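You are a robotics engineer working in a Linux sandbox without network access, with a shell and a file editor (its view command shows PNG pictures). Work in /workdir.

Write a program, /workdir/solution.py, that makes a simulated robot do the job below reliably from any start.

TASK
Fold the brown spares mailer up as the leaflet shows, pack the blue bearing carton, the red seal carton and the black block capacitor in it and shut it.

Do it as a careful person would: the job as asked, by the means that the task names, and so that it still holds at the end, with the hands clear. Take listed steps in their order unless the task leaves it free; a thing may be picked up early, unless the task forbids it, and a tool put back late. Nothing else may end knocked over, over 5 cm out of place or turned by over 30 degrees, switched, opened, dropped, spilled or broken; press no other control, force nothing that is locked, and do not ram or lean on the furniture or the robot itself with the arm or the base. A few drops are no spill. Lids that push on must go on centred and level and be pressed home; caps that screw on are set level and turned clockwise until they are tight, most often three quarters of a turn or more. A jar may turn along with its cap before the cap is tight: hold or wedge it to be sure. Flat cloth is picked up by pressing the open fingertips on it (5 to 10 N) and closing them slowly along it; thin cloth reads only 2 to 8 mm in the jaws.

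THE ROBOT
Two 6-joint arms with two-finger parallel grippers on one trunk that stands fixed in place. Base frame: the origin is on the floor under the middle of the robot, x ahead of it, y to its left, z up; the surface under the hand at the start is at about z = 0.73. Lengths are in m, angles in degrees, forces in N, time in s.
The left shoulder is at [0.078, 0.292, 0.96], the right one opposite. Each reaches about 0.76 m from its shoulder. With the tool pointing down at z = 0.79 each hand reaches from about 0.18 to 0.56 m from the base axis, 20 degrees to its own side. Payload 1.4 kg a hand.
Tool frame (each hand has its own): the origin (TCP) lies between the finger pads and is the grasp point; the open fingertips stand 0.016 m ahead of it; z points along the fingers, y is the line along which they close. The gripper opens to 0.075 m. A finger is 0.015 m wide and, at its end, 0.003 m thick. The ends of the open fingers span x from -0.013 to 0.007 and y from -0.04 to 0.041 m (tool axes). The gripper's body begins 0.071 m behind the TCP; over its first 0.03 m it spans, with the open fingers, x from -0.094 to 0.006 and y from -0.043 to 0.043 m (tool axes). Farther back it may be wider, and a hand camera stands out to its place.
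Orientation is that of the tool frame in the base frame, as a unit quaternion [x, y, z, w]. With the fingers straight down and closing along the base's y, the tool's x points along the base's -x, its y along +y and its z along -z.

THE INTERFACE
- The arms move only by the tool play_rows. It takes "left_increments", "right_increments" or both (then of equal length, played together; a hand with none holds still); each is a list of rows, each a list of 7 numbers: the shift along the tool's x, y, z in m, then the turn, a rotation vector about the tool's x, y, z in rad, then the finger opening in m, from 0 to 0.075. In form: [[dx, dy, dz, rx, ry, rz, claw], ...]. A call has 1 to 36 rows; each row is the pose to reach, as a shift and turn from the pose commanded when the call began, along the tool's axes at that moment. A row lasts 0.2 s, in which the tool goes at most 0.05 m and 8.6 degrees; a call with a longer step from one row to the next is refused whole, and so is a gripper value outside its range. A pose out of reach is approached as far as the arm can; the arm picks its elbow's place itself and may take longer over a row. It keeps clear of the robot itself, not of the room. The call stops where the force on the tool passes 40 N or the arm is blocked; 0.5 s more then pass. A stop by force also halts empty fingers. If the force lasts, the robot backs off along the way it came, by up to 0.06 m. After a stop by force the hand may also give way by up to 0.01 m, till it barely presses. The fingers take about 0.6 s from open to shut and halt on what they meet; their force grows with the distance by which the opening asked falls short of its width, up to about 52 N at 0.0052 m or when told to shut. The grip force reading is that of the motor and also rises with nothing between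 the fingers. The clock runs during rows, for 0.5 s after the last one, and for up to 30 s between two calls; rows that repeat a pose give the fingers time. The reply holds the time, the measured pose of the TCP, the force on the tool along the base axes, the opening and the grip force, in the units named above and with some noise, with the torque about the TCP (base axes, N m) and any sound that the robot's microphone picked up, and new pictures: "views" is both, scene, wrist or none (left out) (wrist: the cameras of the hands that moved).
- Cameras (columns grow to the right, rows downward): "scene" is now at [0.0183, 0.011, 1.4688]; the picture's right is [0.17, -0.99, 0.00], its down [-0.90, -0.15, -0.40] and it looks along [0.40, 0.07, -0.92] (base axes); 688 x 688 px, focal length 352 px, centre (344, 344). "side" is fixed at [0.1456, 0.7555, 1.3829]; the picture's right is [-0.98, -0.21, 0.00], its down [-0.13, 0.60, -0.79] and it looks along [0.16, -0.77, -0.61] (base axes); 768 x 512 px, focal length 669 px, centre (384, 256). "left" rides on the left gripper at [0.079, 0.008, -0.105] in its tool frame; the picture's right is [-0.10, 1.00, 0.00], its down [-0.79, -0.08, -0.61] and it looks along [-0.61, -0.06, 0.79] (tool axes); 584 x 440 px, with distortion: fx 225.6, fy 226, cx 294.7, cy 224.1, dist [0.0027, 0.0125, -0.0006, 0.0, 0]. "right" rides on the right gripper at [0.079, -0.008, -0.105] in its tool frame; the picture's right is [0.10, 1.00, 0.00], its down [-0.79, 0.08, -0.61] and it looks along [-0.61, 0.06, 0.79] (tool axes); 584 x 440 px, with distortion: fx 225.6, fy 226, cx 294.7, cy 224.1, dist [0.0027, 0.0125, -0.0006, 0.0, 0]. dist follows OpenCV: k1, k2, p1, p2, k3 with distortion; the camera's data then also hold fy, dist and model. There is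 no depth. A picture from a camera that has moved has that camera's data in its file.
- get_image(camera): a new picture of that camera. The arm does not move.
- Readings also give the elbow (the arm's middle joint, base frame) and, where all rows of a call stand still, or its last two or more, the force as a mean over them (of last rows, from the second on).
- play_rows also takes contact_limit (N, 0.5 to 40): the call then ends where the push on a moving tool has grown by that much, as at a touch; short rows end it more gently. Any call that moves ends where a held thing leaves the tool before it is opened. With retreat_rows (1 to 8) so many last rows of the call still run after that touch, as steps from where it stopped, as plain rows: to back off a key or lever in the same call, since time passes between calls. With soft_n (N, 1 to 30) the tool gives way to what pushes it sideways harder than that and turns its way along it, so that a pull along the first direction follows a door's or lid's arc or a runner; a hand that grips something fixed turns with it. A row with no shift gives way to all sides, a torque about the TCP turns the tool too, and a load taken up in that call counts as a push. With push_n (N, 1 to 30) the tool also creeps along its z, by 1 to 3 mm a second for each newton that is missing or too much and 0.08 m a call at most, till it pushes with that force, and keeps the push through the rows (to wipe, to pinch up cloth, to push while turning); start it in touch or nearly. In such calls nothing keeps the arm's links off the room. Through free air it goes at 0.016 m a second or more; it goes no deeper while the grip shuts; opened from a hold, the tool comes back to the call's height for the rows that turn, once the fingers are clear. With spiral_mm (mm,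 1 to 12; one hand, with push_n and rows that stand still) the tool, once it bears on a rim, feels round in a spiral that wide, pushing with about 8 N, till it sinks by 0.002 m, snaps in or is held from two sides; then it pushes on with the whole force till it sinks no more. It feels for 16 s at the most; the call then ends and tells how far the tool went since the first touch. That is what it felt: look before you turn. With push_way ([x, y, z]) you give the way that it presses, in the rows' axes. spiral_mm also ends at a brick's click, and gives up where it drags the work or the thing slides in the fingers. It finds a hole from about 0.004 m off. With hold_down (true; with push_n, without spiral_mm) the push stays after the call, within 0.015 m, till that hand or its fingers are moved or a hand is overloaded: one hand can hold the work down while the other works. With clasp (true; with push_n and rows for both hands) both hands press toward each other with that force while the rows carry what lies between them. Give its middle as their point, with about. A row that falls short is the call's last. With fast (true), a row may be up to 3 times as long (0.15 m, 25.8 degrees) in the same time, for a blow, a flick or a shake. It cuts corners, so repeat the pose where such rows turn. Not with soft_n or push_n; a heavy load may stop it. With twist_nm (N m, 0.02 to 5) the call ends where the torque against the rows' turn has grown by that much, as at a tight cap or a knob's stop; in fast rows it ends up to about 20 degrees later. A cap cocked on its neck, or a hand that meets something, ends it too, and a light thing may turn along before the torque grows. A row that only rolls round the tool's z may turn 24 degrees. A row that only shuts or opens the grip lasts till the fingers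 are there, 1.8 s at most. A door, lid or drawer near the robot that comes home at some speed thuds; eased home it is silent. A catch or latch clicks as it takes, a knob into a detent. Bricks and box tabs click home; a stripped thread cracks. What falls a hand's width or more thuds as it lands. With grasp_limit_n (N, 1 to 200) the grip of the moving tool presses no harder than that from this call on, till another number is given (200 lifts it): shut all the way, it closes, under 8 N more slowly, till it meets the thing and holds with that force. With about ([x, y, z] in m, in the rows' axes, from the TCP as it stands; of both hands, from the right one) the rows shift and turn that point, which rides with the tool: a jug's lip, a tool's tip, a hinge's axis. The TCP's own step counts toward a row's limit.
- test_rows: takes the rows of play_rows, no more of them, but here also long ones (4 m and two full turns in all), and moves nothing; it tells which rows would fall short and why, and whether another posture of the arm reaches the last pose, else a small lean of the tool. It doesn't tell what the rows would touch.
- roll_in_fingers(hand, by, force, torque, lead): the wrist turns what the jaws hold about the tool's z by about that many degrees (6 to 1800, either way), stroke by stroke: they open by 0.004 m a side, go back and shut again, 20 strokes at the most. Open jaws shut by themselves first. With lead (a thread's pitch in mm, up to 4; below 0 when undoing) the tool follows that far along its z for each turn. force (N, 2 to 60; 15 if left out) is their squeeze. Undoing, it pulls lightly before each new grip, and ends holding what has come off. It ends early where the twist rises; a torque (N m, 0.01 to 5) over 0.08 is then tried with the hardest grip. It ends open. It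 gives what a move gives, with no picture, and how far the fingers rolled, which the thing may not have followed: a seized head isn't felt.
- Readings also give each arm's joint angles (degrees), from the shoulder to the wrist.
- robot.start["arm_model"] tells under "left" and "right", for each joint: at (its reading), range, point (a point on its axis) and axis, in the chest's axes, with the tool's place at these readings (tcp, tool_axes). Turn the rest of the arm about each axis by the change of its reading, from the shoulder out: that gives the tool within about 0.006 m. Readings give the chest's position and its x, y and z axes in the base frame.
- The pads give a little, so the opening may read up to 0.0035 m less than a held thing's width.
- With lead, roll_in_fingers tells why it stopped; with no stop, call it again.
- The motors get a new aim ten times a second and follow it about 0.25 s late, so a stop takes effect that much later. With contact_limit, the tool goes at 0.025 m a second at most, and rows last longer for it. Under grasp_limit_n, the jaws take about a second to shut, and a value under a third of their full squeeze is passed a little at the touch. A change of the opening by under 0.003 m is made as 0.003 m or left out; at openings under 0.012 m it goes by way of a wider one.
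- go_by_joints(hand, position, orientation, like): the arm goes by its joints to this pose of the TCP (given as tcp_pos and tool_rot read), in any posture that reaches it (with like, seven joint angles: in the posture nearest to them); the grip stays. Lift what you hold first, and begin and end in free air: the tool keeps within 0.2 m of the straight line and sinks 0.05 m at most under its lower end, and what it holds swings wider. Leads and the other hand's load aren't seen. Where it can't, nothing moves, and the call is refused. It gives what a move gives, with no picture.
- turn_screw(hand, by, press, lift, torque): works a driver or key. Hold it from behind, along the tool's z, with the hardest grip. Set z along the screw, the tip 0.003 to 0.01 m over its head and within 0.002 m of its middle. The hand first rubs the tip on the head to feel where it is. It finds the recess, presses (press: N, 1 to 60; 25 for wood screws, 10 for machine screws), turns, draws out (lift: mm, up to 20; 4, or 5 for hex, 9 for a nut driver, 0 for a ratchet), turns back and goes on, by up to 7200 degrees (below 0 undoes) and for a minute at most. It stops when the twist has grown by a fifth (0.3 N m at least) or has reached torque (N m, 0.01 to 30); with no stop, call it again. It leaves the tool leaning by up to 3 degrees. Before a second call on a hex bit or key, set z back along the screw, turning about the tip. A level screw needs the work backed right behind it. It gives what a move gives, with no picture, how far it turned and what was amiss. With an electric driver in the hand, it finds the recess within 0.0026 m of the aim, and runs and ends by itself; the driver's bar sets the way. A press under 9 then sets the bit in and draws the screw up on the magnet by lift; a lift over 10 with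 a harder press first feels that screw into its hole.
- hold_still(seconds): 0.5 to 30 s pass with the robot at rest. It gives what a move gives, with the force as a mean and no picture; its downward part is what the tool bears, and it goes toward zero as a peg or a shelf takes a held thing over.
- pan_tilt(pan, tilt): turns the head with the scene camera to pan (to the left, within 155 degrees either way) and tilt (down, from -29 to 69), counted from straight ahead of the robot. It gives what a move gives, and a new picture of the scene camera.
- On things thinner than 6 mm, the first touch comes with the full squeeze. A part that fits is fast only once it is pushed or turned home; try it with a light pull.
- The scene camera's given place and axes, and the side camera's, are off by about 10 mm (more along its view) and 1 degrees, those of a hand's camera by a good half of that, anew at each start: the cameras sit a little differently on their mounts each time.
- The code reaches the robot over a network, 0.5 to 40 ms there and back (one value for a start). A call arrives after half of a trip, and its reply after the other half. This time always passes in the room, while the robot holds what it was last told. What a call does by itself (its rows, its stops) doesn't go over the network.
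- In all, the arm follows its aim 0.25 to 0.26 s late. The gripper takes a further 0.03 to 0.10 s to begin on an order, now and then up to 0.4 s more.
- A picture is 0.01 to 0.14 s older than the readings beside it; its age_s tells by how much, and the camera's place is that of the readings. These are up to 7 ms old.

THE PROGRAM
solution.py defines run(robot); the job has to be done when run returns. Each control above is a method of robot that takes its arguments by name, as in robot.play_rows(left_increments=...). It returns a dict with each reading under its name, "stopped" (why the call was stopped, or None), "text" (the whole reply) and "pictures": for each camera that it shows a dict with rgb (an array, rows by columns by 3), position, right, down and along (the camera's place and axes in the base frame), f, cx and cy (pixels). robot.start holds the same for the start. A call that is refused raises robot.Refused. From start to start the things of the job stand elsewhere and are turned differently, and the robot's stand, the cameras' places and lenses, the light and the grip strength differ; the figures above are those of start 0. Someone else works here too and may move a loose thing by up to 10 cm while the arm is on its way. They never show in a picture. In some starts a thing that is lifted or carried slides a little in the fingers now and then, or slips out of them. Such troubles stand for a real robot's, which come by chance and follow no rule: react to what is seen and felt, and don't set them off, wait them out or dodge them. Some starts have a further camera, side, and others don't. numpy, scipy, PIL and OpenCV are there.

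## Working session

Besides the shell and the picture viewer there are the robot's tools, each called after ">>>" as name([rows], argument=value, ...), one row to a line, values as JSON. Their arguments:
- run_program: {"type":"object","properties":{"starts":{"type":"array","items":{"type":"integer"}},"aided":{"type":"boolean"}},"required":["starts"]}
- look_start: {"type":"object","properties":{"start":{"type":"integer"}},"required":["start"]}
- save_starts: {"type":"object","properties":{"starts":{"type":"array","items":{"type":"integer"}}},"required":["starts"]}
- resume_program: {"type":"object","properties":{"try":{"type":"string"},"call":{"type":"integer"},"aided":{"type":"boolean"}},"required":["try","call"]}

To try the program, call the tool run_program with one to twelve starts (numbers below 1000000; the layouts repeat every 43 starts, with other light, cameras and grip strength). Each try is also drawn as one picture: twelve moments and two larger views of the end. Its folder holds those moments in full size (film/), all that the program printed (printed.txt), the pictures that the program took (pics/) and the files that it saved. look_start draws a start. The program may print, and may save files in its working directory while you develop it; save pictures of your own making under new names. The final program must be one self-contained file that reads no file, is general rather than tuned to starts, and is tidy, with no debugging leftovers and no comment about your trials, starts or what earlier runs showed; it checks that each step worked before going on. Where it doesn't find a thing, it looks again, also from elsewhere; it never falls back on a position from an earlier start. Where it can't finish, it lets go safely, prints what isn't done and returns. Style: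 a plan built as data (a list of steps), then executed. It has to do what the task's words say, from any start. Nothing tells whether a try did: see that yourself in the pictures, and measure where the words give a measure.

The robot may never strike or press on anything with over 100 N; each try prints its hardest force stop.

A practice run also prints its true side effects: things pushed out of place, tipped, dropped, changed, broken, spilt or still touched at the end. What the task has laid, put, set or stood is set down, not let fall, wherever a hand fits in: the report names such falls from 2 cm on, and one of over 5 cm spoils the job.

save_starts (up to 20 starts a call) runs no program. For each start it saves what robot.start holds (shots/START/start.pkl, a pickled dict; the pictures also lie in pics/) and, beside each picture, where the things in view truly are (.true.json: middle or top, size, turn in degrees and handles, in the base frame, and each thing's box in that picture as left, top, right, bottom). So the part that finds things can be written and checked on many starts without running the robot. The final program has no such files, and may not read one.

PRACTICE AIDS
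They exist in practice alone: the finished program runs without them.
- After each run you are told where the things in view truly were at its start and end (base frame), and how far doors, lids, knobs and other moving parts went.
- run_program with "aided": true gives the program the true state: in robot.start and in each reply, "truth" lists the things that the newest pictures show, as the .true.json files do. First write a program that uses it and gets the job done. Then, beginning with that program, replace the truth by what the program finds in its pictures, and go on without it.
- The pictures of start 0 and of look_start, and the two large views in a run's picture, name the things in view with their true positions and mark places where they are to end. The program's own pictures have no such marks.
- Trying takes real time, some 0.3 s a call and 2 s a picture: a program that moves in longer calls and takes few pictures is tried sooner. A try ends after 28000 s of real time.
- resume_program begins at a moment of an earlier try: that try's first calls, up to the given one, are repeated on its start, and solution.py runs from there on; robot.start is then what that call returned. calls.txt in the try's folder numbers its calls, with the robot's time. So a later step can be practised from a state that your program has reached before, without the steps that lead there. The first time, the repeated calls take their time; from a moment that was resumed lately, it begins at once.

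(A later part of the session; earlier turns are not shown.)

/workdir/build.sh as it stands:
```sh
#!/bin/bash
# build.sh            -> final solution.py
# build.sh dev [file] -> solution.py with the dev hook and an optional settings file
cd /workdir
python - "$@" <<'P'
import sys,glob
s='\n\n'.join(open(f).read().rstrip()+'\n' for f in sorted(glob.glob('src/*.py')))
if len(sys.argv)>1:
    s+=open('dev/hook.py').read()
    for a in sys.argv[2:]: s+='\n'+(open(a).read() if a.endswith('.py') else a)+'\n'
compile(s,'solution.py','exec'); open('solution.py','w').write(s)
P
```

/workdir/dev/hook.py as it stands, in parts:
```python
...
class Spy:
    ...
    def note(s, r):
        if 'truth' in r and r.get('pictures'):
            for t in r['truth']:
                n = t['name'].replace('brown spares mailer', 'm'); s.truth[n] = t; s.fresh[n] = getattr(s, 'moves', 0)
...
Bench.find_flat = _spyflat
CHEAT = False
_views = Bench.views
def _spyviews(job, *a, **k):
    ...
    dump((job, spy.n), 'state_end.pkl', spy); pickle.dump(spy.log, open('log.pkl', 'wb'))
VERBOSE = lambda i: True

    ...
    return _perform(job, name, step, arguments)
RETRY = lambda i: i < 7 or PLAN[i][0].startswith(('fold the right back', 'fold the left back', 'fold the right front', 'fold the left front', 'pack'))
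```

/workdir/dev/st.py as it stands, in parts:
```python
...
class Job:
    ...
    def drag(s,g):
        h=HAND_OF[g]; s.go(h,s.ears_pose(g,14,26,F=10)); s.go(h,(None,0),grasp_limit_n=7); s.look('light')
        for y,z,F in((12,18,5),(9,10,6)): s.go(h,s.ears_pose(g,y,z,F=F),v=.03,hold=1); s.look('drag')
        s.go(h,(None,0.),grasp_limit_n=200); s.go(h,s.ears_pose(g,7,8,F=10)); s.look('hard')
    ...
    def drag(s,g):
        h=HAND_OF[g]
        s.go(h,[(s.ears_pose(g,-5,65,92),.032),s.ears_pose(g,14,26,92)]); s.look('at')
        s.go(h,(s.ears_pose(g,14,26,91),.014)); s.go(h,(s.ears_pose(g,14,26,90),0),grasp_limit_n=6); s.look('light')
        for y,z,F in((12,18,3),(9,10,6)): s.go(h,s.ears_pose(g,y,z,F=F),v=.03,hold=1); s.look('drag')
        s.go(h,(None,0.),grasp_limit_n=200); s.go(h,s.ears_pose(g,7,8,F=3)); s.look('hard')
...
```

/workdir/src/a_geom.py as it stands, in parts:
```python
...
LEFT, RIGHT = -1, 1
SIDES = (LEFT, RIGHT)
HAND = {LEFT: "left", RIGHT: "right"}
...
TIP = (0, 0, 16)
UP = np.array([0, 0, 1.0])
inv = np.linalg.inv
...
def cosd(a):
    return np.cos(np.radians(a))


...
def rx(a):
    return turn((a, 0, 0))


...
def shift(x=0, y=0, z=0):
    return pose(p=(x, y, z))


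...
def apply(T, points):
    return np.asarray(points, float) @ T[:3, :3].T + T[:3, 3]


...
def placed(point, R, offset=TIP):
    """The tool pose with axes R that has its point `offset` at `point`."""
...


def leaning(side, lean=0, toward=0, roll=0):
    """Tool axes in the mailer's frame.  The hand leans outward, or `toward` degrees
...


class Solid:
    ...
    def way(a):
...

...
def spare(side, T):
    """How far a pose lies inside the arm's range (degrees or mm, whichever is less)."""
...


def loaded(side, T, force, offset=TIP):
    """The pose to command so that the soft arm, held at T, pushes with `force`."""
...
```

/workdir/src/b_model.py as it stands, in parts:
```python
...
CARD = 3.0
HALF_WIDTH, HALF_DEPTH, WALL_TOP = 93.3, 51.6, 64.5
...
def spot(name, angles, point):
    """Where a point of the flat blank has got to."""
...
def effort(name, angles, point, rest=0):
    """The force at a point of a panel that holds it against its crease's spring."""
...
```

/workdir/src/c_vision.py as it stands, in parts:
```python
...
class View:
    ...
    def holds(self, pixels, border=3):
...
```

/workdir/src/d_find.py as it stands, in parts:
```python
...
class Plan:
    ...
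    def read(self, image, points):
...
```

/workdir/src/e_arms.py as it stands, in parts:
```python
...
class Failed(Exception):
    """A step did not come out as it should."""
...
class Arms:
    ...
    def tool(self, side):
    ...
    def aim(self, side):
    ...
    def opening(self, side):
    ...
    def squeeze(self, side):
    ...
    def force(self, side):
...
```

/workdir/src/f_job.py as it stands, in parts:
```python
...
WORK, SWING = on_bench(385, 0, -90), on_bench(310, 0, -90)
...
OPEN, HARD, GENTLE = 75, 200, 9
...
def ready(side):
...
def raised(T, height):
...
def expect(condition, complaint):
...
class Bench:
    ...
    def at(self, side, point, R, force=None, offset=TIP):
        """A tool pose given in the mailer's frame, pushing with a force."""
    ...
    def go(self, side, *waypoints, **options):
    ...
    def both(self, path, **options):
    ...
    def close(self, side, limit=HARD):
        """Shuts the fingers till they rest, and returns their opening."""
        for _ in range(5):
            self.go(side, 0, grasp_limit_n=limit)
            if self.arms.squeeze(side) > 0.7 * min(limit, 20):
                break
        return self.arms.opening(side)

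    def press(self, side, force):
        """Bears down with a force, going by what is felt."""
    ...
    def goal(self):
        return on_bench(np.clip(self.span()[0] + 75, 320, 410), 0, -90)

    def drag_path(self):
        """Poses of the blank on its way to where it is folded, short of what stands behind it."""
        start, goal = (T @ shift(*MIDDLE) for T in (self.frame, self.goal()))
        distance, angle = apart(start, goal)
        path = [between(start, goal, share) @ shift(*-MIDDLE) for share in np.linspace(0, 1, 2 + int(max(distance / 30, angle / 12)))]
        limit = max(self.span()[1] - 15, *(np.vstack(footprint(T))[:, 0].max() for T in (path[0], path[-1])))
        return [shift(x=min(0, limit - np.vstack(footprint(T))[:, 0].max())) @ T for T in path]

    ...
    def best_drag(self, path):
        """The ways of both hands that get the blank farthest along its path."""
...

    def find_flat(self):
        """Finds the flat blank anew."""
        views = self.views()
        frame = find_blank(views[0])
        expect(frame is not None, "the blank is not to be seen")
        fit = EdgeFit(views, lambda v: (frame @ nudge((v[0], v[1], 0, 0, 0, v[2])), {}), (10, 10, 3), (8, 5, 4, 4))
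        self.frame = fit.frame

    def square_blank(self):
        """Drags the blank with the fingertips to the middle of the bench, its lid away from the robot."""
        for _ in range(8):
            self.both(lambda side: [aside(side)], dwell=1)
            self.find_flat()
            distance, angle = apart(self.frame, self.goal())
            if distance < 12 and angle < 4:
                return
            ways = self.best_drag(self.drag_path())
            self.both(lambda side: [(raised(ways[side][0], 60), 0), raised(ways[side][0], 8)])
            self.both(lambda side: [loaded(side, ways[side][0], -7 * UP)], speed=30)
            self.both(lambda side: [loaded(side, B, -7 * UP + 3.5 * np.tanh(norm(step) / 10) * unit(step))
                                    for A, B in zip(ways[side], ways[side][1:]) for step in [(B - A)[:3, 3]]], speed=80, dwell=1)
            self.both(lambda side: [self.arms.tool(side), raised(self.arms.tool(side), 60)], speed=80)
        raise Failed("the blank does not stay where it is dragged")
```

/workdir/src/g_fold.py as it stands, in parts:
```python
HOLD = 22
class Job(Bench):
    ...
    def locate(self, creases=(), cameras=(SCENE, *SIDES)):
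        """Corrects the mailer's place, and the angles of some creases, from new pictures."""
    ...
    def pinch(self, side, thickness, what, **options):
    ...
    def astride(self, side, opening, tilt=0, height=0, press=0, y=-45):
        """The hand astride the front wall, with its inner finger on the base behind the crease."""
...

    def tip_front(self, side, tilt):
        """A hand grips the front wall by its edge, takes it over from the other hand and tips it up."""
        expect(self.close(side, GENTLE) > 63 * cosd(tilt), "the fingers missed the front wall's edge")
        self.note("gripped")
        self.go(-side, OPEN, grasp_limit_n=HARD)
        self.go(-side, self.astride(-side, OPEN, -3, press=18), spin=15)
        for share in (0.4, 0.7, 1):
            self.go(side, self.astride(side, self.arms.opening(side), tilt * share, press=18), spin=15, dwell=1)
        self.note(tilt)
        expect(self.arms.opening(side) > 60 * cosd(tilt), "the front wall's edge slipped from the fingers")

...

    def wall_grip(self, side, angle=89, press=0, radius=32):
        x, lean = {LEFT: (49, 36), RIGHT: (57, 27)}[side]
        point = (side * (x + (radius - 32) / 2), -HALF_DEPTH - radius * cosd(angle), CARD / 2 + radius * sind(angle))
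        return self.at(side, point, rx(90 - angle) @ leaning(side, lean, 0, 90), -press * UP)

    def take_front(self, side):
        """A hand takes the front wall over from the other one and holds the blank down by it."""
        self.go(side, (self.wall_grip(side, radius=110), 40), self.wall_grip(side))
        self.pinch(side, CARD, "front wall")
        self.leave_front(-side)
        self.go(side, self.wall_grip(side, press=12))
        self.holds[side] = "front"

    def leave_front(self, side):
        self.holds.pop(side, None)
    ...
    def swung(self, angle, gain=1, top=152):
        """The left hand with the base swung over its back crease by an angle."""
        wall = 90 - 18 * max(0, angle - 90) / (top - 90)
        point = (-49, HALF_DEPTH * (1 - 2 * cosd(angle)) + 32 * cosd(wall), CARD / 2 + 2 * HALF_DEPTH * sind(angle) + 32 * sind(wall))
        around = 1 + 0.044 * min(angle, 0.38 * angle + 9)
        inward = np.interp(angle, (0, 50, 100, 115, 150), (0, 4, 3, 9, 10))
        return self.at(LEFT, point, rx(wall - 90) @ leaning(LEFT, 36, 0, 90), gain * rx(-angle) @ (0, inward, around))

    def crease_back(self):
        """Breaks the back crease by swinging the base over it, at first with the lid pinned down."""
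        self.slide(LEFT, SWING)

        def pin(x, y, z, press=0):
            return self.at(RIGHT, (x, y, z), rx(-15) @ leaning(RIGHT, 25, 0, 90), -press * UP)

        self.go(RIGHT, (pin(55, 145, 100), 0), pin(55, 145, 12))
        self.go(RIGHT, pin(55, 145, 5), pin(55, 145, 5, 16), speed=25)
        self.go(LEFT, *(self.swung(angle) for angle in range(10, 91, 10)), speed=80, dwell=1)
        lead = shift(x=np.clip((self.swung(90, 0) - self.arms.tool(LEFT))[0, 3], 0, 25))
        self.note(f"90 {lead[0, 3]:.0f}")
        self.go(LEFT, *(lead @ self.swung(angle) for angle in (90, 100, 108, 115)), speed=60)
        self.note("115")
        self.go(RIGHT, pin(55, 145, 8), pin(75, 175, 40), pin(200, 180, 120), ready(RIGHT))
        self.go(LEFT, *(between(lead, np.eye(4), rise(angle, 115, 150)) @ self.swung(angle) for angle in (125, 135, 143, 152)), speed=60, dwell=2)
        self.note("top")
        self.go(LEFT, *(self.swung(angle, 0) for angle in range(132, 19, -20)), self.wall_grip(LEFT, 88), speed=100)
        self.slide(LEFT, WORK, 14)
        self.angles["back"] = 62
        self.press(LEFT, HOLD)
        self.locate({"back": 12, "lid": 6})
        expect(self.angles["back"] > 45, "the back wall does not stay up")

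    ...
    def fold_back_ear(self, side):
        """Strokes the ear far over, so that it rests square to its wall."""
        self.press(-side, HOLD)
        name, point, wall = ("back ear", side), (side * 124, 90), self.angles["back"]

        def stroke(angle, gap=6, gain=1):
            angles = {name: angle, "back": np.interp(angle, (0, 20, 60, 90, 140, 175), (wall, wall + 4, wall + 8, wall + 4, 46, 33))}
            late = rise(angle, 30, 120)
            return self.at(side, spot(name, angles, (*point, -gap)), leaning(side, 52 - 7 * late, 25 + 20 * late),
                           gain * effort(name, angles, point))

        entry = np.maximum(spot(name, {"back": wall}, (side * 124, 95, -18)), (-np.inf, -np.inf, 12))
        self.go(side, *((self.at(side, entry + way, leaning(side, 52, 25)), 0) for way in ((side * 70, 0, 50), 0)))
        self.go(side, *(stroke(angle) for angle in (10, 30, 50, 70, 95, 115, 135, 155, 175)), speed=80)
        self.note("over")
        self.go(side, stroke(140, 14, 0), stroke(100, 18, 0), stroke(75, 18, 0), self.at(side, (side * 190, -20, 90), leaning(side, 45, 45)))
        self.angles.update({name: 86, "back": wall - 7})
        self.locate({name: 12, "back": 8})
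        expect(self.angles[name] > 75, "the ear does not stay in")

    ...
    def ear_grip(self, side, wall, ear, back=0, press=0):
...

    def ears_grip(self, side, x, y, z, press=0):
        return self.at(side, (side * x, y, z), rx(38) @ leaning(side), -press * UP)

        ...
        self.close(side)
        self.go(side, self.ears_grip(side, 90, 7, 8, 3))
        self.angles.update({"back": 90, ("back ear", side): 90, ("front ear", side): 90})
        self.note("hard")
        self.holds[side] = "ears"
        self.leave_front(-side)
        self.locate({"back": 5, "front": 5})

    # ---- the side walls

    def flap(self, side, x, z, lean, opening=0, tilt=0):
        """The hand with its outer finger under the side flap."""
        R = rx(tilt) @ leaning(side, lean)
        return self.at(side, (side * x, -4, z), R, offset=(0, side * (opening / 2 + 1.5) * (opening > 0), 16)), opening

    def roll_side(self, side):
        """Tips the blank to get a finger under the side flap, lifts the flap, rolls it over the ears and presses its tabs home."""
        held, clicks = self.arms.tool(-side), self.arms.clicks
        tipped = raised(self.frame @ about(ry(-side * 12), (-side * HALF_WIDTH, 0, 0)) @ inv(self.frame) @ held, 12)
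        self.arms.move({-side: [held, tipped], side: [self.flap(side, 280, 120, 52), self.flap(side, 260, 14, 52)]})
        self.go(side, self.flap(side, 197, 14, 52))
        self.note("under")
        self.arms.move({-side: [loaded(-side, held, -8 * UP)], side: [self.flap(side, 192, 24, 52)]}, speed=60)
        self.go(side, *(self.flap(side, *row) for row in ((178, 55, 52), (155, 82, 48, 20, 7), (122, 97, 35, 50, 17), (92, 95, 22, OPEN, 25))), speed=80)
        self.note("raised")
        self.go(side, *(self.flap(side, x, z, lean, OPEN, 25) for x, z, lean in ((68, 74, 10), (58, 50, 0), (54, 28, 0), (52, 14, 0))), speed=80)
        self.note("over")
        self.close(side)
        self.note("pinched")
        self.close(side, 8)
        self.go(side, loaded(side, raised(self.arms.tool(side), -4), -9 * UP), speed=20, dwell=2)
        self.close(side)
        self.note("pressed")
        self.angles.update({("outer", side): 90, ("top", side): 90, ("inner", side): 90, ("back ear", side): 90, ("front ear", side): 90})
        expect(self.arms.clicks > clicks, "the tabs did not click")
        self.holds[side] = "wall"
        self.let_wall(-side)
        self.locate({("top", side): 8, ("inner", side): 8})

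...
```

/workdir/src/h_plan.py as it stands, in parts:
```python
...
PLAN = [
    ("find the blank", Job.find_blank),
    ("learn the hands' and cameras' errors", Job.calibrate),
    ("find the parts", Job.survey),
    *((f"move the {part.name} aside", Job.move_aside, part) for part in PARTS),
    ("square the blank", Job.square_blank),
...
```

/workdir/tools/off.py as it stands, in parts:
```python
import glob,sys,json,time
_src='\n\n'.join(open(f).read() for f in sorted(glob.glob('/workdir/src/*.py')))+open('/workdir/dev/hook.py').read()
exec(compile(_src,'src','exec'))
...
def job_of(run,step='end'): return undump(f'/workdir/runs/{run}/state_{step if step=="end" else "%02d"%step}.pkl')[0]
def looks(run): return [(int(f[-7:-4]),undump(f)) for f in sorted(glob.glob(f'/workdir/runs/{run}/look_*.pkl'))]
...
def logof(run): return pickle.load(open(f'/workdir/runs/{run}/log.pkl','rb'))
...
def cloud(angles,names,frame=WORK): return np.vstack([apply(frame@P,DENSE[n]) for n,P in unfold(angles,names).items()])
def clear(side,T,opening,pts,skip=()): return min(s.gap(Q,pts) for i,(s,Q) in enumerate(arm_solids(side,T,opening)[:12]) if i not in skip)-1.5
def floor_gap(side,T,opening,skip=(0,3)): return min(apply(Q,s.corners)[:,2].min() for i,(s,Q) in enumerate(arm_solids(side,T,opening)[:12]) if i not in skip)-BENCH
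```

```bash
cd /workdir; cat > /tmp/s.py <<'P'
exec(open('/workdir/tools/off.py').read())
ph=[(0,(50,63,72)),(20,(65,83)),(50,(70,88)),(80,(62,88)),(110,(50,75)),(140,(40,58)),(170,(30,42))]
def ori(a): return [np.interp(a,(0,50,80,140),v) for v in ((55,55,55,38),(22,35,45,68),(-15,-30,-30,-35))]
for side in SIDES:
  name=("back ear",side); point=(side*124,90)
  for a,ws in ph:
    o=[]
    for w in ws:
        A={name:a,'back':w,'front':89,'lid':3}; T=WORK@placed(spot(name,A,(*point,-6-12*(a==0))),leaning(side,*ori(a)))
        o+=[np.round([spare(side,T),clear(side,T,0,cloud(A,[('wing',side),'lid','back','front',('front ear',side)]),(0,3)),floor_gap(side,T,0),clear(side,T,0,cloud(A,[name]),(0,3))]).astype(int)]
    print(side,a,*o)
P
python /tmp/s.py
python - <<'P'
s=open('src/g_fold.py').read()
a=s.index('        def pin(x, y, z'); b=s.index('        self.note("top")')
s=s[:a]+'''        def pin(x, y, z):
            return self.at(RIGHT, (x, y, z), leaning(RIGHT, 25, 0, 90))

        self.go(RIGHT, (pin(55, 143, 100), OPEN), pin(55, 143, 14))
        self.go(RIGHT, pin(55, 143, 3), speed=25)
        self.press(RIGHT, HOLD)
        lead = 0
        for angles in ((10, 20, 30), (40, 50, 60), (70, 80, 90), (97, 104)):
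            self.go(LEFT, *(shift(x=lead) @ self.swung(angle) for angle in angles), speed=80)
            lead = np.clip(lead + (self.swung(angles[-1], 0) - self.arms.tool(LEFT))[0, 3], 0, 25)
            self.note(f"{angles[-1]} {lead:.0f}")
        self.go(RIGHT, pin(55, 143, 8), pin(75, 170, 40), pin(190, 175, 120), ready(RIGHT))
        self.go(LEFT, *(shift(x=lead * share) @ self.swung(angle) for angle, share in ((112, 1), (124, 0.8), (135, 0.5), (143, 0.2), (152, 0))),
                speed=60, dwell=2)
'''+s[b:]
s=s.replace("(0, 50, 100, 115, 150), (0, 4, 3, 9, 10))","(0, 50, 95, 110, 150), (0, 3, 3, 11, 10))")
a=s.index('        def stroke(angle, gap=6, gain=1):\n            angles = {name: angle, "back"'); b=s.index('        self.angles.update({name: 86, "back": wall - 7})')
s=s[:a]+'''        def hand(angle):
            return leaning(side, *(np.interp(angle, (0, 50, 80, 140), row) for row in ((55, 55, 55, 38), (22, 35, 45, 68), (-15, -30, -30, -35))))

        def stroke(angle, gap=6, gain=1):
            angles = {name: angle, "back": np.interp(angle, (0, 20, 50, 90, 140, 175), (wall, wall + 11, wall + 14, wall + 5, 46, 33))}
            return self.at(side, spot(name, angles, (*point, -gap)), hand(angle), gain * effort(name, angles, point))

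        entry = np.maximum(spot(name, {"back": wall}, (side * 124, 95, -18)), (-np.inf, -np.inf, 12))
        self.go(side, *((self.at(side, entry + way, hand(0)), 0) for way in ((side * 70, 0, 50), 0)))
        self.go(side, *(stroke(angle) for angle in (10, 30, 50, 70, 95, 115, 135, 155, 175)), speed=80)
        self.note("over")
        self.go(side, stroke(140, 14, 0), stroke(100, 18, 0), stroke(75, 18, 0), self.at(side, (side * 190, -20, 90), leaning(side, 45, 45)))
'''+s[b:]
s=s.replace('''    def roll_side(self, side):
''','''    def clear_wing(self, side):
        """Bends the lid's wing back a little, out of the way of the side flap."""
        name = ("wing", side)
        for depth in (35, 48):
            tip = spot(name, self.angles, (side * 128, 172, 0))
            if tip[1] > HALF_DEPTH + 3:
                return
            R = leaning(side, 50, 45)
            before = [self.at(side, tip + way, R) for way in ((side * 70, -50, 20), (0, -22, 0))]
            self.go(side, (before[0], 0), before[1])
            self.go(side, self.at(side, (side * 120, HALF_DEPTH + depth, tip[2]), R, (0, 2, 0)), dwell=2, speed=80)
            self.note("pushed")
            self.go(side, *before[::-1])
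            self.angles[name] = -8
            self.locate({name: 10, "lid": 4})

    def roll_side(self, side):
''')
s=s.replace('''        held, clicks = self.arms.tool(-side), self.arms.clicks
''','''        self.clear_wing(side)
        held, clicks = self.arms.tool(-side), self.arms.clicks
''')
s=s.replace("The hand with its outer finger under the side flap.","The hand with its inner finger against the side flap.")
open('src/g_fold.py','w').write(s)
s=open('src/f_job.py').read()
a=s.index('            ways = self.best_drag(self.drag_path())'); b=s.index('        raise Failed("the blank does not stay')
s=s[:a]+'''            self.drag(self.best_drag(self.drag_path()))
'''+s[b:]
s=s.replace('''    def find_flat(self):''','''    def drag(self, ways):
        """Both hands press on the blank and take it along, correcting their lag and their push at each waypoint."""
        def onward(side, a, b):
            A, B = ways[side][a], ways[side][b]
            catch_up = shift(*np.clip(0.7 * (A - self.arms.tool(side))[:2, 3], -12, 12))
            return [loaded(side, catch_up @ B @ inv(A) @ self.arms.aim(side), 0.8 * (self.arms.force(side)[2] - 8) * UP)]

        self.both(lambda side: [(raised(ways[side][0], 60), 0), raised(ways[side][0], 10)])
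        self.both(lambda side: [ways[side][0]], speed=30)
        stops = [0, 0, *range(len(ways[LEFT])), -1, -1]
        for a, b in zip(stops, stops[1:]):
            self.both(lambda side: onward(side, a, b), speed=80)
        self.both(lambda side: [self.arms.tool(side), raised(self.arms.tool(side), 60)], speed=80)

    def find_flat(self):''')
s=s.replace("max(distance / 30, angle / 12)","max(distance / 25, angle / 9)").replace("+ 75, 320, 410)","+ 75, 365, 410)")
open('src/f_job.py','w').write(s)
s=open('dev/hook.py').read()
s=s.replace("CHEAT = False","CHEAT = False\nNOTES = lambda i: i > 8")
open('dev/hook.py','w').write(s)
P
./build.sh dev "CHEAT=True"
```

```text
-1 0 [40 33 28  3] [40 30 36  4] [40 24 41  4]
-1 20 [44 33 47 10] [44 29 49 11]
-1 50 [50 33 54 12] [49 29 49 13]
-1 80 [43 38 59 15] [36 25 49 16]
-1 110 [57 34 64 19] [53 17 59 18]
-1 140 [57 31 61 24] [56 27 63 22]
-1 170 [57 15 45 27] [56 21 51 27]
1 0 [40 33 28  3] [40 30 36  4] [40 24 41  5]
1 20 [44 33 47 10] [44 29 49 11]
1 50 [50 33 54 12] [49 29 49 13]
1 80 [43 38 59 15] [36 25 49 16]
1 110 [57 35 64 19] [53 18 59 18]
1 140 [57 31 61 24] [56 27 63 22]
1 170 [57 15 45 27] [56 21 51 26]
```

>>> run_program(starts=[29,31], aided=true)

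```text
start 29: the program ran to its end; ended at 256 s after 186 calls; force stops 0; side effects: pk mailer left front ear is still touched; pk mailer left back ear is still touched; pk mailer right side is still touched; pk mailer right inner is still touched; picture: runs/068_start29/film.png
truly, at the start (base frame, m): brown spares mailer middle [0.42, -0.002, 0.731], turned -89.0 degrees; blue bearing carton middle [0.528, 0.243, 0.738], turned 72.0 degrees; brown spares mailer inside top [0.424, -0.002, 0.733], turned -89.0 degrees; red seal carton middle [0.53, 0.33, 0.74], turned -118.0 degrees; black block capacitor middle [0.648, -0.285, 0.739], turned 131.0 degrees; brown spares mailer right front ear middle [0.341, -0.116, 0.731], turned to -0.0 degrees (shut 90.0, open 0.0); brown spares mailer right wall top middle [0.424, -0.161, 0.731], turned to -0.0 degrees (shut 90.0, open 0.0); brown spares mailer right outer wall middle [0.423, -0.127, 0.731], turned to -0.0 degrees (shut 90.0, open 0.0); brown spares mailer right inner wall middle [0.425, -0.195, 0.731], turned to -0.0 degrees (shut 90.0, open 0.0); brown spares mailer right back ear middle [0.504, -0.112, 0.731], turned to 0.0 degrees (shut 90.0, open 0.0); brown spares mailer front wall middle [0.337, -0.004, 0.731], turned to 0.0 degrees (shut 90.0, open 0.0); brown spares mailer back wall middle [0.503, 0.001, 0.731], turned to -0.0 degrees (shut 90.0, open 0.0); brown spares mailer right lid wing middle [0.587, -0.102, 0.731], turned to 0.0 degrees (shut 90.0, open 0.0); large former block middle [0.42, 0.49, 0.736], turned -8.0 degrees; brown spares mailer left front ear middle [0.335, 0.109, 0.731], turned to -0.0 degrees (shut 90.0, open 0.0); brown spares mailer lid middle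 [0.584, 0.003, 0.731], turned to -0.0 degrees (shut 90.0, open 0.0)
truly, at the end (base frame, m): brown spares mailer middle [0.384, 0.006, 0.731], turned -90.0 degrees; blue bearing carton middle [0.528, 0.243, 0.738], turned 72.0 degrees; brown spares mailer inside top [0.388, 0.006, 0.733], turned -90.0 degrees; red seal carton middle [0.53, 0.33, 0.74], turned -118.0 degrees; black block capacitor middle [0.592, -0.284, 0.739], turned -178.0 degrees; brown spares mailer right outer wall middle [0.384, -0.087, 0.763], turned to 90.4 degrees (shut 90.0, open 0.0); brown spares mailer right inner wall middle [0.384, -0.081, 0.767], turned to 122.6 degrees (shut 90.0, open 0.0); brown spares mailer right front ear middle [0.355, -0.084, 0.762], turned to 89.8 degrees (shut 90.0, open 0.0); brown spares mailer left front ear middle [0.354, 0.096, 0.762], turned to 89.6 degrees (shut 90.0, open 0.0); brown spares mailer right wall top middle [0.384, -0.083, 0.796], turned to 56.8 degrees (shut 90.0, open 0.0); brown spares mailer left outer wall middle [0.383, 0.131, 0.732], turned to 0.8 degrees (shut 90.0, open 0.0); brown spares mailer left back ear middle [0.42, 0.097, 0.766], turned to 89.7 degrees (shut 90.0, open 0.0); brown spares mailer right back ear middle [0.421, -0.083, 0.766], turned to 89.9 degrees (shut 90.0, open 0.0); brown spares mailer left wall top middle [0.383, 0.166, 0.732], turned to 1.2 degrees (shut 90.0, open 0.0); brown spares mailer front wall middle [0.332, 0.006, 0.763], turned to 88.8 degrees (shut 90.0, open 0.0); brown spares mailer left inner wall middle [0.383, 0.2, 0.734], turned to 1.3 degrees (shut 90.0, open 0.0)
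truly, parts that move: brown spares mailer right front ear turns from 90 (shut) to 0 (open) degrees: -0 at the start, -0 to 171.8 on the way, 89.8 at the end; brown spares mailer right wall top turns from 90 (shut) to 0 (open) degrees: -0 at the start, -0 to 56.8 on the way, 56.8 at the end; brown spares mailer right outer wall turns from 90 (shut) to 0 (open) degrees: -0 at the start, -0 to 90.5 on the way, 90.4 at the end; brown spares mailer right inner wall turns from 90 (shut) to 0 (open) degrees: -0 at the start, -0 to 123.9 on the way, 122.6 at the end; brown spares mailer right back ear turns from 90 (shut) to 0 (open) degrees: 0 at the start, 0 to 169.8 on the way, 89.9 at the end; brown spares mailer front wall turns from 90 (shut) to 0 (open) degrees: 0 at the start, -27 to 91.7 on the way, 88.8 at the end; brown spares mailer back wall turns from 90 (shut) to 0 (open) degrees: -0 at the start, -0 to 138.7 on the way, 76.7 at the end; brown spares mailer right lid wing turns from 90 (shut) to 0 (open) degrees: 0 at the start, 0 to 0.4 on the way, 0.4 at the end
5 [36] move the black block capac: 
6 [45] square the blank: 
7 [63] raise the front wall: 
8 [85] hold the front wall: 
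   [99] 30 0: front60 back26 t28 l2.0[0,-1,-3] r74.9[0,2,21]
   [101] 60 0: front35 back53 t55 l2.0[0,-3,-4] r74.9[1,2,21]
   [103] 90 6: front11 back81 t81 l2.3[-2,-4,2] r74.9[1,-2,22]
   [105] 104 8: front-1 back97 t97 l2.3[-1,-3,10] r74.9[-1,-1,21]
   [108] top: front-27 back139 oL-5 t139 l2.3[-3,5,21]
9 [91] raise the back wall: 387,-2,-90/386,6,-89 back61/61 lid-2/0
   [118] over: back35 beR170  l2.0[-1,-2,21]
10 [115] fold the right back ear: 387,-1,-90/386,6,-89 back50/49 beR91/86
   [125] over: feR172  l2.0[1,-1,22] r0.0[1,3,1]
11 [122] fold the right front ear: 384,1,-90/386,6,-89 back50/49 feR90/87
12 [129] change hands: 
   [139] over: back36 beL169  r2.3[1,-1,21]
13 [135] fold the left back ear: 387,2,-90/386,7,-89 back49/49 beL90
   [146] over: feL172 beL86  l0.0[-1,3,-1] r2.3[1,-2,23]
14 [143] fold the left front ear: 385,-0,-91/386,7,-89 back48/49 feL89/88
   [154] erect: back92 beL93  l2.0[1,0,6] r2.3[1,-1,22]
   [159] light: back68 beL88  l2.0[0,0,-1] r2.3[2,-1,21]
   [163] hard: back77  l2.3[0,-1,7] r2.3[0,0,20]
15 [150] join the left ears: 388,-0,-90/386,7,-89 front92/89 back76/77
   [172] under: oL4 t11 l2.3[0,1,0]
   [175] raised: oL1 oR86 tR5 iR4  l2.3[-1,-2,11]
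   [177] over: tR51 iR99  l2.3[-1,-3,12]
   [179] pinched: tR56 iR124  l2.3[0,-3,9] r8.3[-3,1,0]
   [183] pressed:  l2.3[-1,-1,7] r8.3[-1,-1,11]
FAILED at 16 roll the right side wall [183]: Failed('the tabs did not click')
   388,-0,-90/384,6,-90 front89/89 back77 tR90/57 iR90/123

start 31: the program ran to its end; ended at 189 s after 137 calls; force stops 1, the hardest at 49 N; side effects: pk mailer front is still touched; picture: runs/068_start31/film.png
truly, at the start (base frame, m): brown spares mailer middle [0.39, 0.012, 0.731], turned 73.0 degrees; blue bearing carton middle [0.295, 0.384, 0.738], turned 135.0 degrees; brown spares mailer inside top [0.386, 0.014, 0.733], turned 73.0 degrees; red seal carton middle [0.305, 0.294, 0.74], turned -173.0 degrees; black block capacitor middle [0.391, -0.312, 0.739], turned 51.0 degrees; brown spares mailer left back ear middle [0.279, -0.071, 0.731], turned to 0.0 degrees (shut 90.0, open 0.0); brown spares mailer left outer wall middle [0.353, -0.107, 0.731], turned to -0.0 degrees (shut 90.0, open 0.0); brown spares mailer left wall top middle [0.343, -0.14, 0.731], turned to -0.0 degrees (shut 90.0, open 0.0); brown spares mailer left inner wall middle [0.333, -0.173, 0.731], turned to -0.0 degrees (shut 90.0, open 0.0); brown spares mailer left lid wing middle [0.202, -0.04, 0.731], turned to 0.0 degrees (shut 90.0, open 0.0); brown spares mailer left front ear middle [0.435, -0.119, 0.731], turned to -0.0 degrees (shut 90.0, open 0.0); brown spares mailer back wall middle [0.31, 0.037, 0.731], turned to -0.0 degrees (shut 90.0, open 0.0); brown spares mailer lid middle [0.233, 0.061, 0.731], turned to -0.0 degrees (shut 90.0, open 0.0); brown spares mailer front wall middle [0.469, -0.012, 0.731],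 turned to 0.0 degrees (shut 90.0, open 0.0); brown spares mailer right lid wing middle [0.264, 0.161, 0.731], turned to 0.0 degrees (shut 90.0, open 0.0); brown spares mailer right back ear middle [0.345, 0.144, 0.731], turned to 0.0 degrees (shut 90.0, open 0.0)
truly, at the end (base frame, m): brown spares mailer middle [0.356, -0.007, 0.735], turned -89.0 degrees; blue bearing carton middle [0.295, 0.384, 0.738], turned 135.0 degrees; brown spares mailer inside top [0.359, -0.007, 0.737], turned -89.0 degrees; red seal carton middle [0.456, 0.371, 0.74], turned -80.0 degrees; black block capacitor middle [0.502, -0.311, 0.739], turned 0.0 degrees; brown spares mailer right front ear middle [0.277, -0.12, 0.737], turned to 0.0 degrees (shut 90.0, open 0.0); brown spares mailer front wall middle [0.273, -0.008, 0.737], turned to 13.9 degrees (shut 90.0, open 0.0); brown spares mailer right outer wall middle [0.358, -0.132, 0.736], turned to 0.8 degrees (shut 90.0, open 0.0); brown spares mailer right wall top middle [0.358, -0.166, 0.736], turned to -0.1 degrees (shut 90.0, open 0.0); brown spares mailer right inner wall middle [0.359, -0.2, 0.737], turned to 0.1 degrees (shut 90.0, open 0.0); brown spares mailer right back ear middle [0.439, -0.118, 0.741], turned to 0.1 degrees (shut 90.0, open 0.0); brown spares mailer back wall middle [0.439, -0.005, 0.741], turned to -0.2 degrees (shut 90.0, open 0.0); brown spares mailer left front ear middle [0.273, 0.105, 0.737], turned to 0.1 degrees (shut 90.0, open 0.0); brown spares mailer left outer wall middle [0.353, 0.118, 0.735], turned to 0.2 degrees (shut 90.0, open 0.0); brown spares mailer left inner wall middle [0.352, 0.187, 0.736], turned to -0.0 degrees (shut 90.0, open 0.0); brown spares mailer right lid wing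 middle [0.521, -0.109, 0.747], turned to 0.0 degrees (shut 90.0, open 0.0)
truly, parts that move: brown spares mailer left back ear turns from 90 (shut) to 0 (open) degrees: 0 at the start, 0 to 0.1 on the way, 0.1 at the end; brown spares mailer left outer wall turns from 90 (shut) to 0 (open) degrees: -0 at the start, -0 to 0.2 on the way, 0.2 at the end; brown spares mailer left wall top turns from 90 (shut) to 0 (open) degrees: -0 at the start, -0 to -0 on the way, 0 at the end; brown spares mailer left inner wall turns from 90 (shut) to 0 (open) degrees: -0 at the start, -0 to -0 on the way, -0 at the end; brown spares mailer left lid wing turns from 90 (shut) to 0 (open) degrees: 0 at the start, 0 to 0.1 on the way, 0.1 at the end; brown spares mailer left front ear turns from 90 (shut) to 0 (open) degrees: -0 at the start, -0 to 0.1 on the way, 0.1 at the end; brown spares mailer back wall turns from 90 (shut) to 0 (open) degrees: -0 at the start, -0.2 to -0 on the way, -0.2 at the end; brown spares mailer lid turns from 90 (shut) to 0 (open) degrees: -0 at the start, -0 to -0 on the way, 0 at the end
4 [36] move the red seal carton a: 
5 [45] move the black block capac: 
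6 [54] square the blank: 
   [134] STOP stopped in row 6 (right hand): the force on the tool passed its limit at 49 N (the readings are from
FAILED at 7 raise the front wall [134]: Failed('stopped in row 6 (right hand): the force on the tool passed its limit at 49 N (the readings are from after the stop); the commanded pose is now the measured one')
   363,-4,-87/356,-7,-89,t4 front0/14
```

```bash
cd /workdir; cat >> tools/off.py <<'P'
def show(run,a,b,step):
    j=job_of(run,step); F=j.frame
    for n,nm,kw,r in logof(run):
        if nm=='play_rows' and a<=n<=b:
            j.arms.reply=r; o=f'{n} '
            for g in SIDES:
                if HAND[g]+'_increments' in kw: o+=f"{HAND[g][0]}{np.round(apply(inv(F),apply(j.arms.tool(g),TIP))).astype(int).tolist()} o{j.arms.opening(g):.1f} g{j.arms.squeeze(g):.0f} F{np.round(F[:3,:3].T@j.arms.force(g)).astype(int).tolist()} "
            print(o.replace(', ',','))
P
python - <<'P'
exec(open('/workdir/tools/off.py').read())
show('068_start31',112,135,7); print(); show('068_start29',64,85,7); print(); show('068_start29',156,163,15)
for n,l in looks('068_start31'):
    if l['caller']=='find_flat': m=l['truth']['m']; print(n,np.round(m['centre'],3)*1e3,m['yaw'],end='; ')
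P
```

```text
112 l[-337,-77,240] o0.0 g2 F[0,-1,0] r[321,-109,239] o0.0 g38 F[-1,0,0] 
116 l[-71,-83,14] o74.9 g0 F[0,0,1] r[72,-82,13] o74.9 g0 F[1,0,0] 
117 l[-74,-87,2] o74.5 g0 F[-2,4,17] r[75,-89,3] o74.5 g0 F[4,3,28] 
118 r[75,-89,3] o70.7 g5 F[4,-1,27] 
119 r[75,-89,3] o66.1 g8 F[4,-2,26] 
120 l[-74,-87,2] o74.5 g0 F[-1,4,17] 
121 l[-74,-87,2] o74.5 g0 F[-2,5,17] 
122 r[75,-84,8] o65.7 g6 F[2,-4,26] 
123 r[74,-84,10] o65.0 g10 F[2,-3,27] 
124 r[74,-82,12] o65.0 g10 F[2,-3,26] 
125 l[-74,-86,2] o59.7 g9 F[-1,0,17] 
126 r[74,-86,13] o74.1 g0 F[2,-3,29] 
127 r[75,-92,3] o74.5 g0 F[4,-5,29] 
128 l[-74,-80,10] o59.7 g8 F[0,-3,17] 
129 l[-74,-78,14] o59.3 g6 F[2,-3,12] 
130 l[-73,-75,19] o57.4 g12 F[1,-1,14] 
131 r[75,-91,3] o66.9 g7 F[4,-1,30] 
132 l[-73,-80,22] o73.7 g0 F[0,-2,18] 
133 l[-277,-80,200] o74.9 g0 F[0,0,0] 
134 r[71,-88,12] o56.6 g0 F[1,-2,10] 

64 l[-73,-82,13] o74.9 g0 F[0,0,1] r[71,-84,14] o74.9 g0 F[-1,1,1] 
65 l[-74,-85,2] o74.9 g0 F[-1,-2,16] r[73,-87,3] o74.9 g0 F[1,-2,18] 
66 r[73,-84,3] o68.0 g7 F[1,-1,19] 
67 l[-74,-85,2] o74.9 g0 F[-1,-2,18] 
68 l[-74,-85,2] o74.9 g0 F[-1,-1,18] 
69 r[74,-82,7] o68.0 g6 F[1,-3,18] 
70 r[74,-82,9] o66.3 g13 F[1,-1,21] 
71 r[74,-81,11] o65.7 g11 F[1,-2,17] 
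72 l[-74,-82,1] o65.7 g9 F[0,1,15] 
73 r[74,-85,12] o74.2 g0 F[1,-4,24] 
74 r[73,-89,3] o74.6 g0 F[3,-4,26] 
75 l[-74,-79,10] o62.0 g6 F[-1,-1,14] 
76 l[-74,-77,15] o57.4 g11 F[0,1,17] 
77 l[-74,-74,18] o57.4 g10 F[0,-3,16] 
78 r[72,-76,3] o38.0 g5 F[1,2,12] 
79 r[72,-76,3] o38.0 g6 F[0,4,13] 
80 r[72,-76,3] o38.0 g6 F[0,3,13] 
81 r[72,-76,3] o38.0 g6 F[1,2,12] 
82 l[-74,-80,22] o73.9 g0 F[0,-4,19] 
83 l[-275,-102,199] o74.9 g0 F[0,1,0] 
84 r[73,-61,6] o3.6 g3 F[1,-2,15] 
85 r[73,-60,6] o2.0 g54 F[1,-3,16] 

156 l[-93,14,27] o33.0 g0 F[0,-2,1] 
157 l[-91,14,27] o14.2 g0 F[-1,-1,1] 
158 l[-91,14,26] o2.0 g52 F[0,0,-1] 
160 l[-91,8,9] o3.0 g6 F[0,0,4] 
161 l[-91,8,9] o2.3 g54 F[1,0,7] 
162 l[-90,8,9] o2.3 g54 F[0,-1,7] 
58 [390.  12. 731.] 73.0; 79 [377. -51. 732.] 5.0; 101 [312. -22. 732.] -71.0; 115 [355.  -5. 732.] -87.0; 
```

```bash
cd /workdir; python - <<'P'
s=open('src/g_fold.py').read()
a=s.index('    def tip_front'); b=s.index('    def wall_grip')
s=s[:a]+'''    def grip_edge(self, side, tilt):
        """A hand presses on the base with its inner finger and closes the outer one on the front wall's edge."""
        self.go(side, (self.astride(side, OPEN, tilt, 8), OPEN))
        self.go(side, self.astride(side, OPEN, tilt, -0.5), self.astride(side, OPEN, tilt - 0.7, press=16), speed=20, dwell=2)
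        opening = self.close(side, GENTLE)
        self.note("gripped")
        self.go(-side, OPEN, grasp_limit_n=HARD)
        return opening

    def tip_front(self, side, tilt):
        for share in (0.4, 0.7, 1):
            self.go(side, self.astride(side, self.arms.opening(side), tilt * share, press=16), spin=15, dwell=1)
        self.note(tilt)
        expect(self.arms.opening(side) > 60 * cosd(tilt), "the front wall's edge slipped from the fingers")

    def raise_front(self):
        """The hands take turns at the wall's edge till one can shut on the wall, which stands it up."""
        self.both(lambda side: [(self.astride(side, OPEN, 0, 70), OPEN)], dwell=2, grasp_limit_n=HARD)
        self.locate({"front": 6}, SIDES)
        expect(self.grip_edge(RIGHT, -2.3) > 60, "the fingers missed the front wall's edge")
        self.tip_front(RIGHT, 9)
        expect(self.grip_edge(LEFT, 2) > 58, "the fingers missed the front wall's edge")
        self.go(RIGHT, self.astride(RIGHT, OPEN, 2, 8), spin=15)
        self.tip_front(LEFT, 28)
        expect(self.grip_edge(RIGHT, 2) < 58, "the front wall did not come up")
        self.go(LEFT, self.astride(LEFT, OPEN, 28), self.astride(LEFT, OPEN, 20, 90), ready(LEFT))
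        self.go(RIGHT, *((self.astride(RIGHT, opening, 1, press=10, y=y), opening) for opening, y in ((30, -46), (15, -47), (3, -48))),
                speed=40, grasp_limit_n=HARD)
        self.pinch(RIGHT, CARD, "front wall")
        self.angles["front"] = 90

'''+s[b:]
s=s.replace('''        self.holds[side] = "front"
''','''        self.holds[side] = "front"
        self.locate({"front": 4})
''')
a=s.index('    def ears_grip'); b=s.index('    # ---- the side walls')
s=s[:a]+'''    def ears_grip(self, side, x, y, z, tilt=38, force=None):
        return self.at(side, (side * x, y, z), rx(tilt) @ leaning(side), force)

    def join_ears(self, side):
        """Pinches both ears of a side together, which holds both walls upright.  The back wall is first bent up by
        its ear; then a light grip on both ears drags it the rest of the way."""
        wall = self.angles["back"]
        self.go(side, self.ears_grip(side, 100, -30, 150), (self.ear_grip(side, wall, 84, 70), 50), self.ear_grip(side, wall, 84))
        self.pinch(side, CARD, "back ear")
        self.go(side, *(self.ear_grip(side, wall + (94 - wall) * share, 94, press=6 * share) for share in (0, 0.33, 0.66, 1)), speed=50, dwell=1)
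        self.note("erect")
        self.go(side, 30)
        self.go(side, (self.ears_grip(side, 92, -5, 65), 32), self.ears_grip(side, 92, 18, 28, 47))
        self.go(side, (self.ears_grip(side, 91, 18, 28, 47), 14))
        self.go(side, (self.ears_grip(side, 90, 18, 28, 47), 0), grasp_limit_n=6, dwell=8)
        self.note("light")
        self.go(side, *(self.ears_grip(side, 90, *row) for row in ((16, 25, 45, (0, -4, -2)), (11, 17, 41, (0, -6, -5)), (7, 9, 38, (0, -6, -7)))),
                speed=20, dwell=2)
        self.pinch(side, CARD, "ears")
        self.go(side, self.ears_grip(side, 90, 7, 8, 38, -3 * UP))
        self.angles.update({"back": 88, ("back ear", side): 90, ("front ear", side): 90})
        self.note("hard")
        self.locate({"back": 8})
        if self.angles["back"] < 84:
            self.angles["back"] = 68
            raise Failed("the back wall did not come upright")
        self.holds[side] = "ears"
        self.leave_front(-side)

'''+s[b:]
open('src/g_fold.py','w').write(s)
s=open('src/f_job.py').read()
s=s.replace("> 0.7 * min(limit, 20)","> 0.5 * min(limit, 30)")
open('src/f_job.py','w').write(s)
s=open('dev/hook.py').read()
s=s.replace("RETRY = lambda i: i < 7 or PLAN[i][0].startswith((","RETRY = lambda i: i < 8 or PLAN[i][0].startswith(('join', ")
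s=s.replace("NOTES = lambda i: i > 8","NOTES = lambda i: i == 7 or i > 14")
s=s.replace("VERBOSE = lambda i: True","VERBOSE = lambda i: i > 5")
open('dev/hook.py','w').write(s)
P
./build.sh dev "CHEAT=True"
```

```text
(no output)
```

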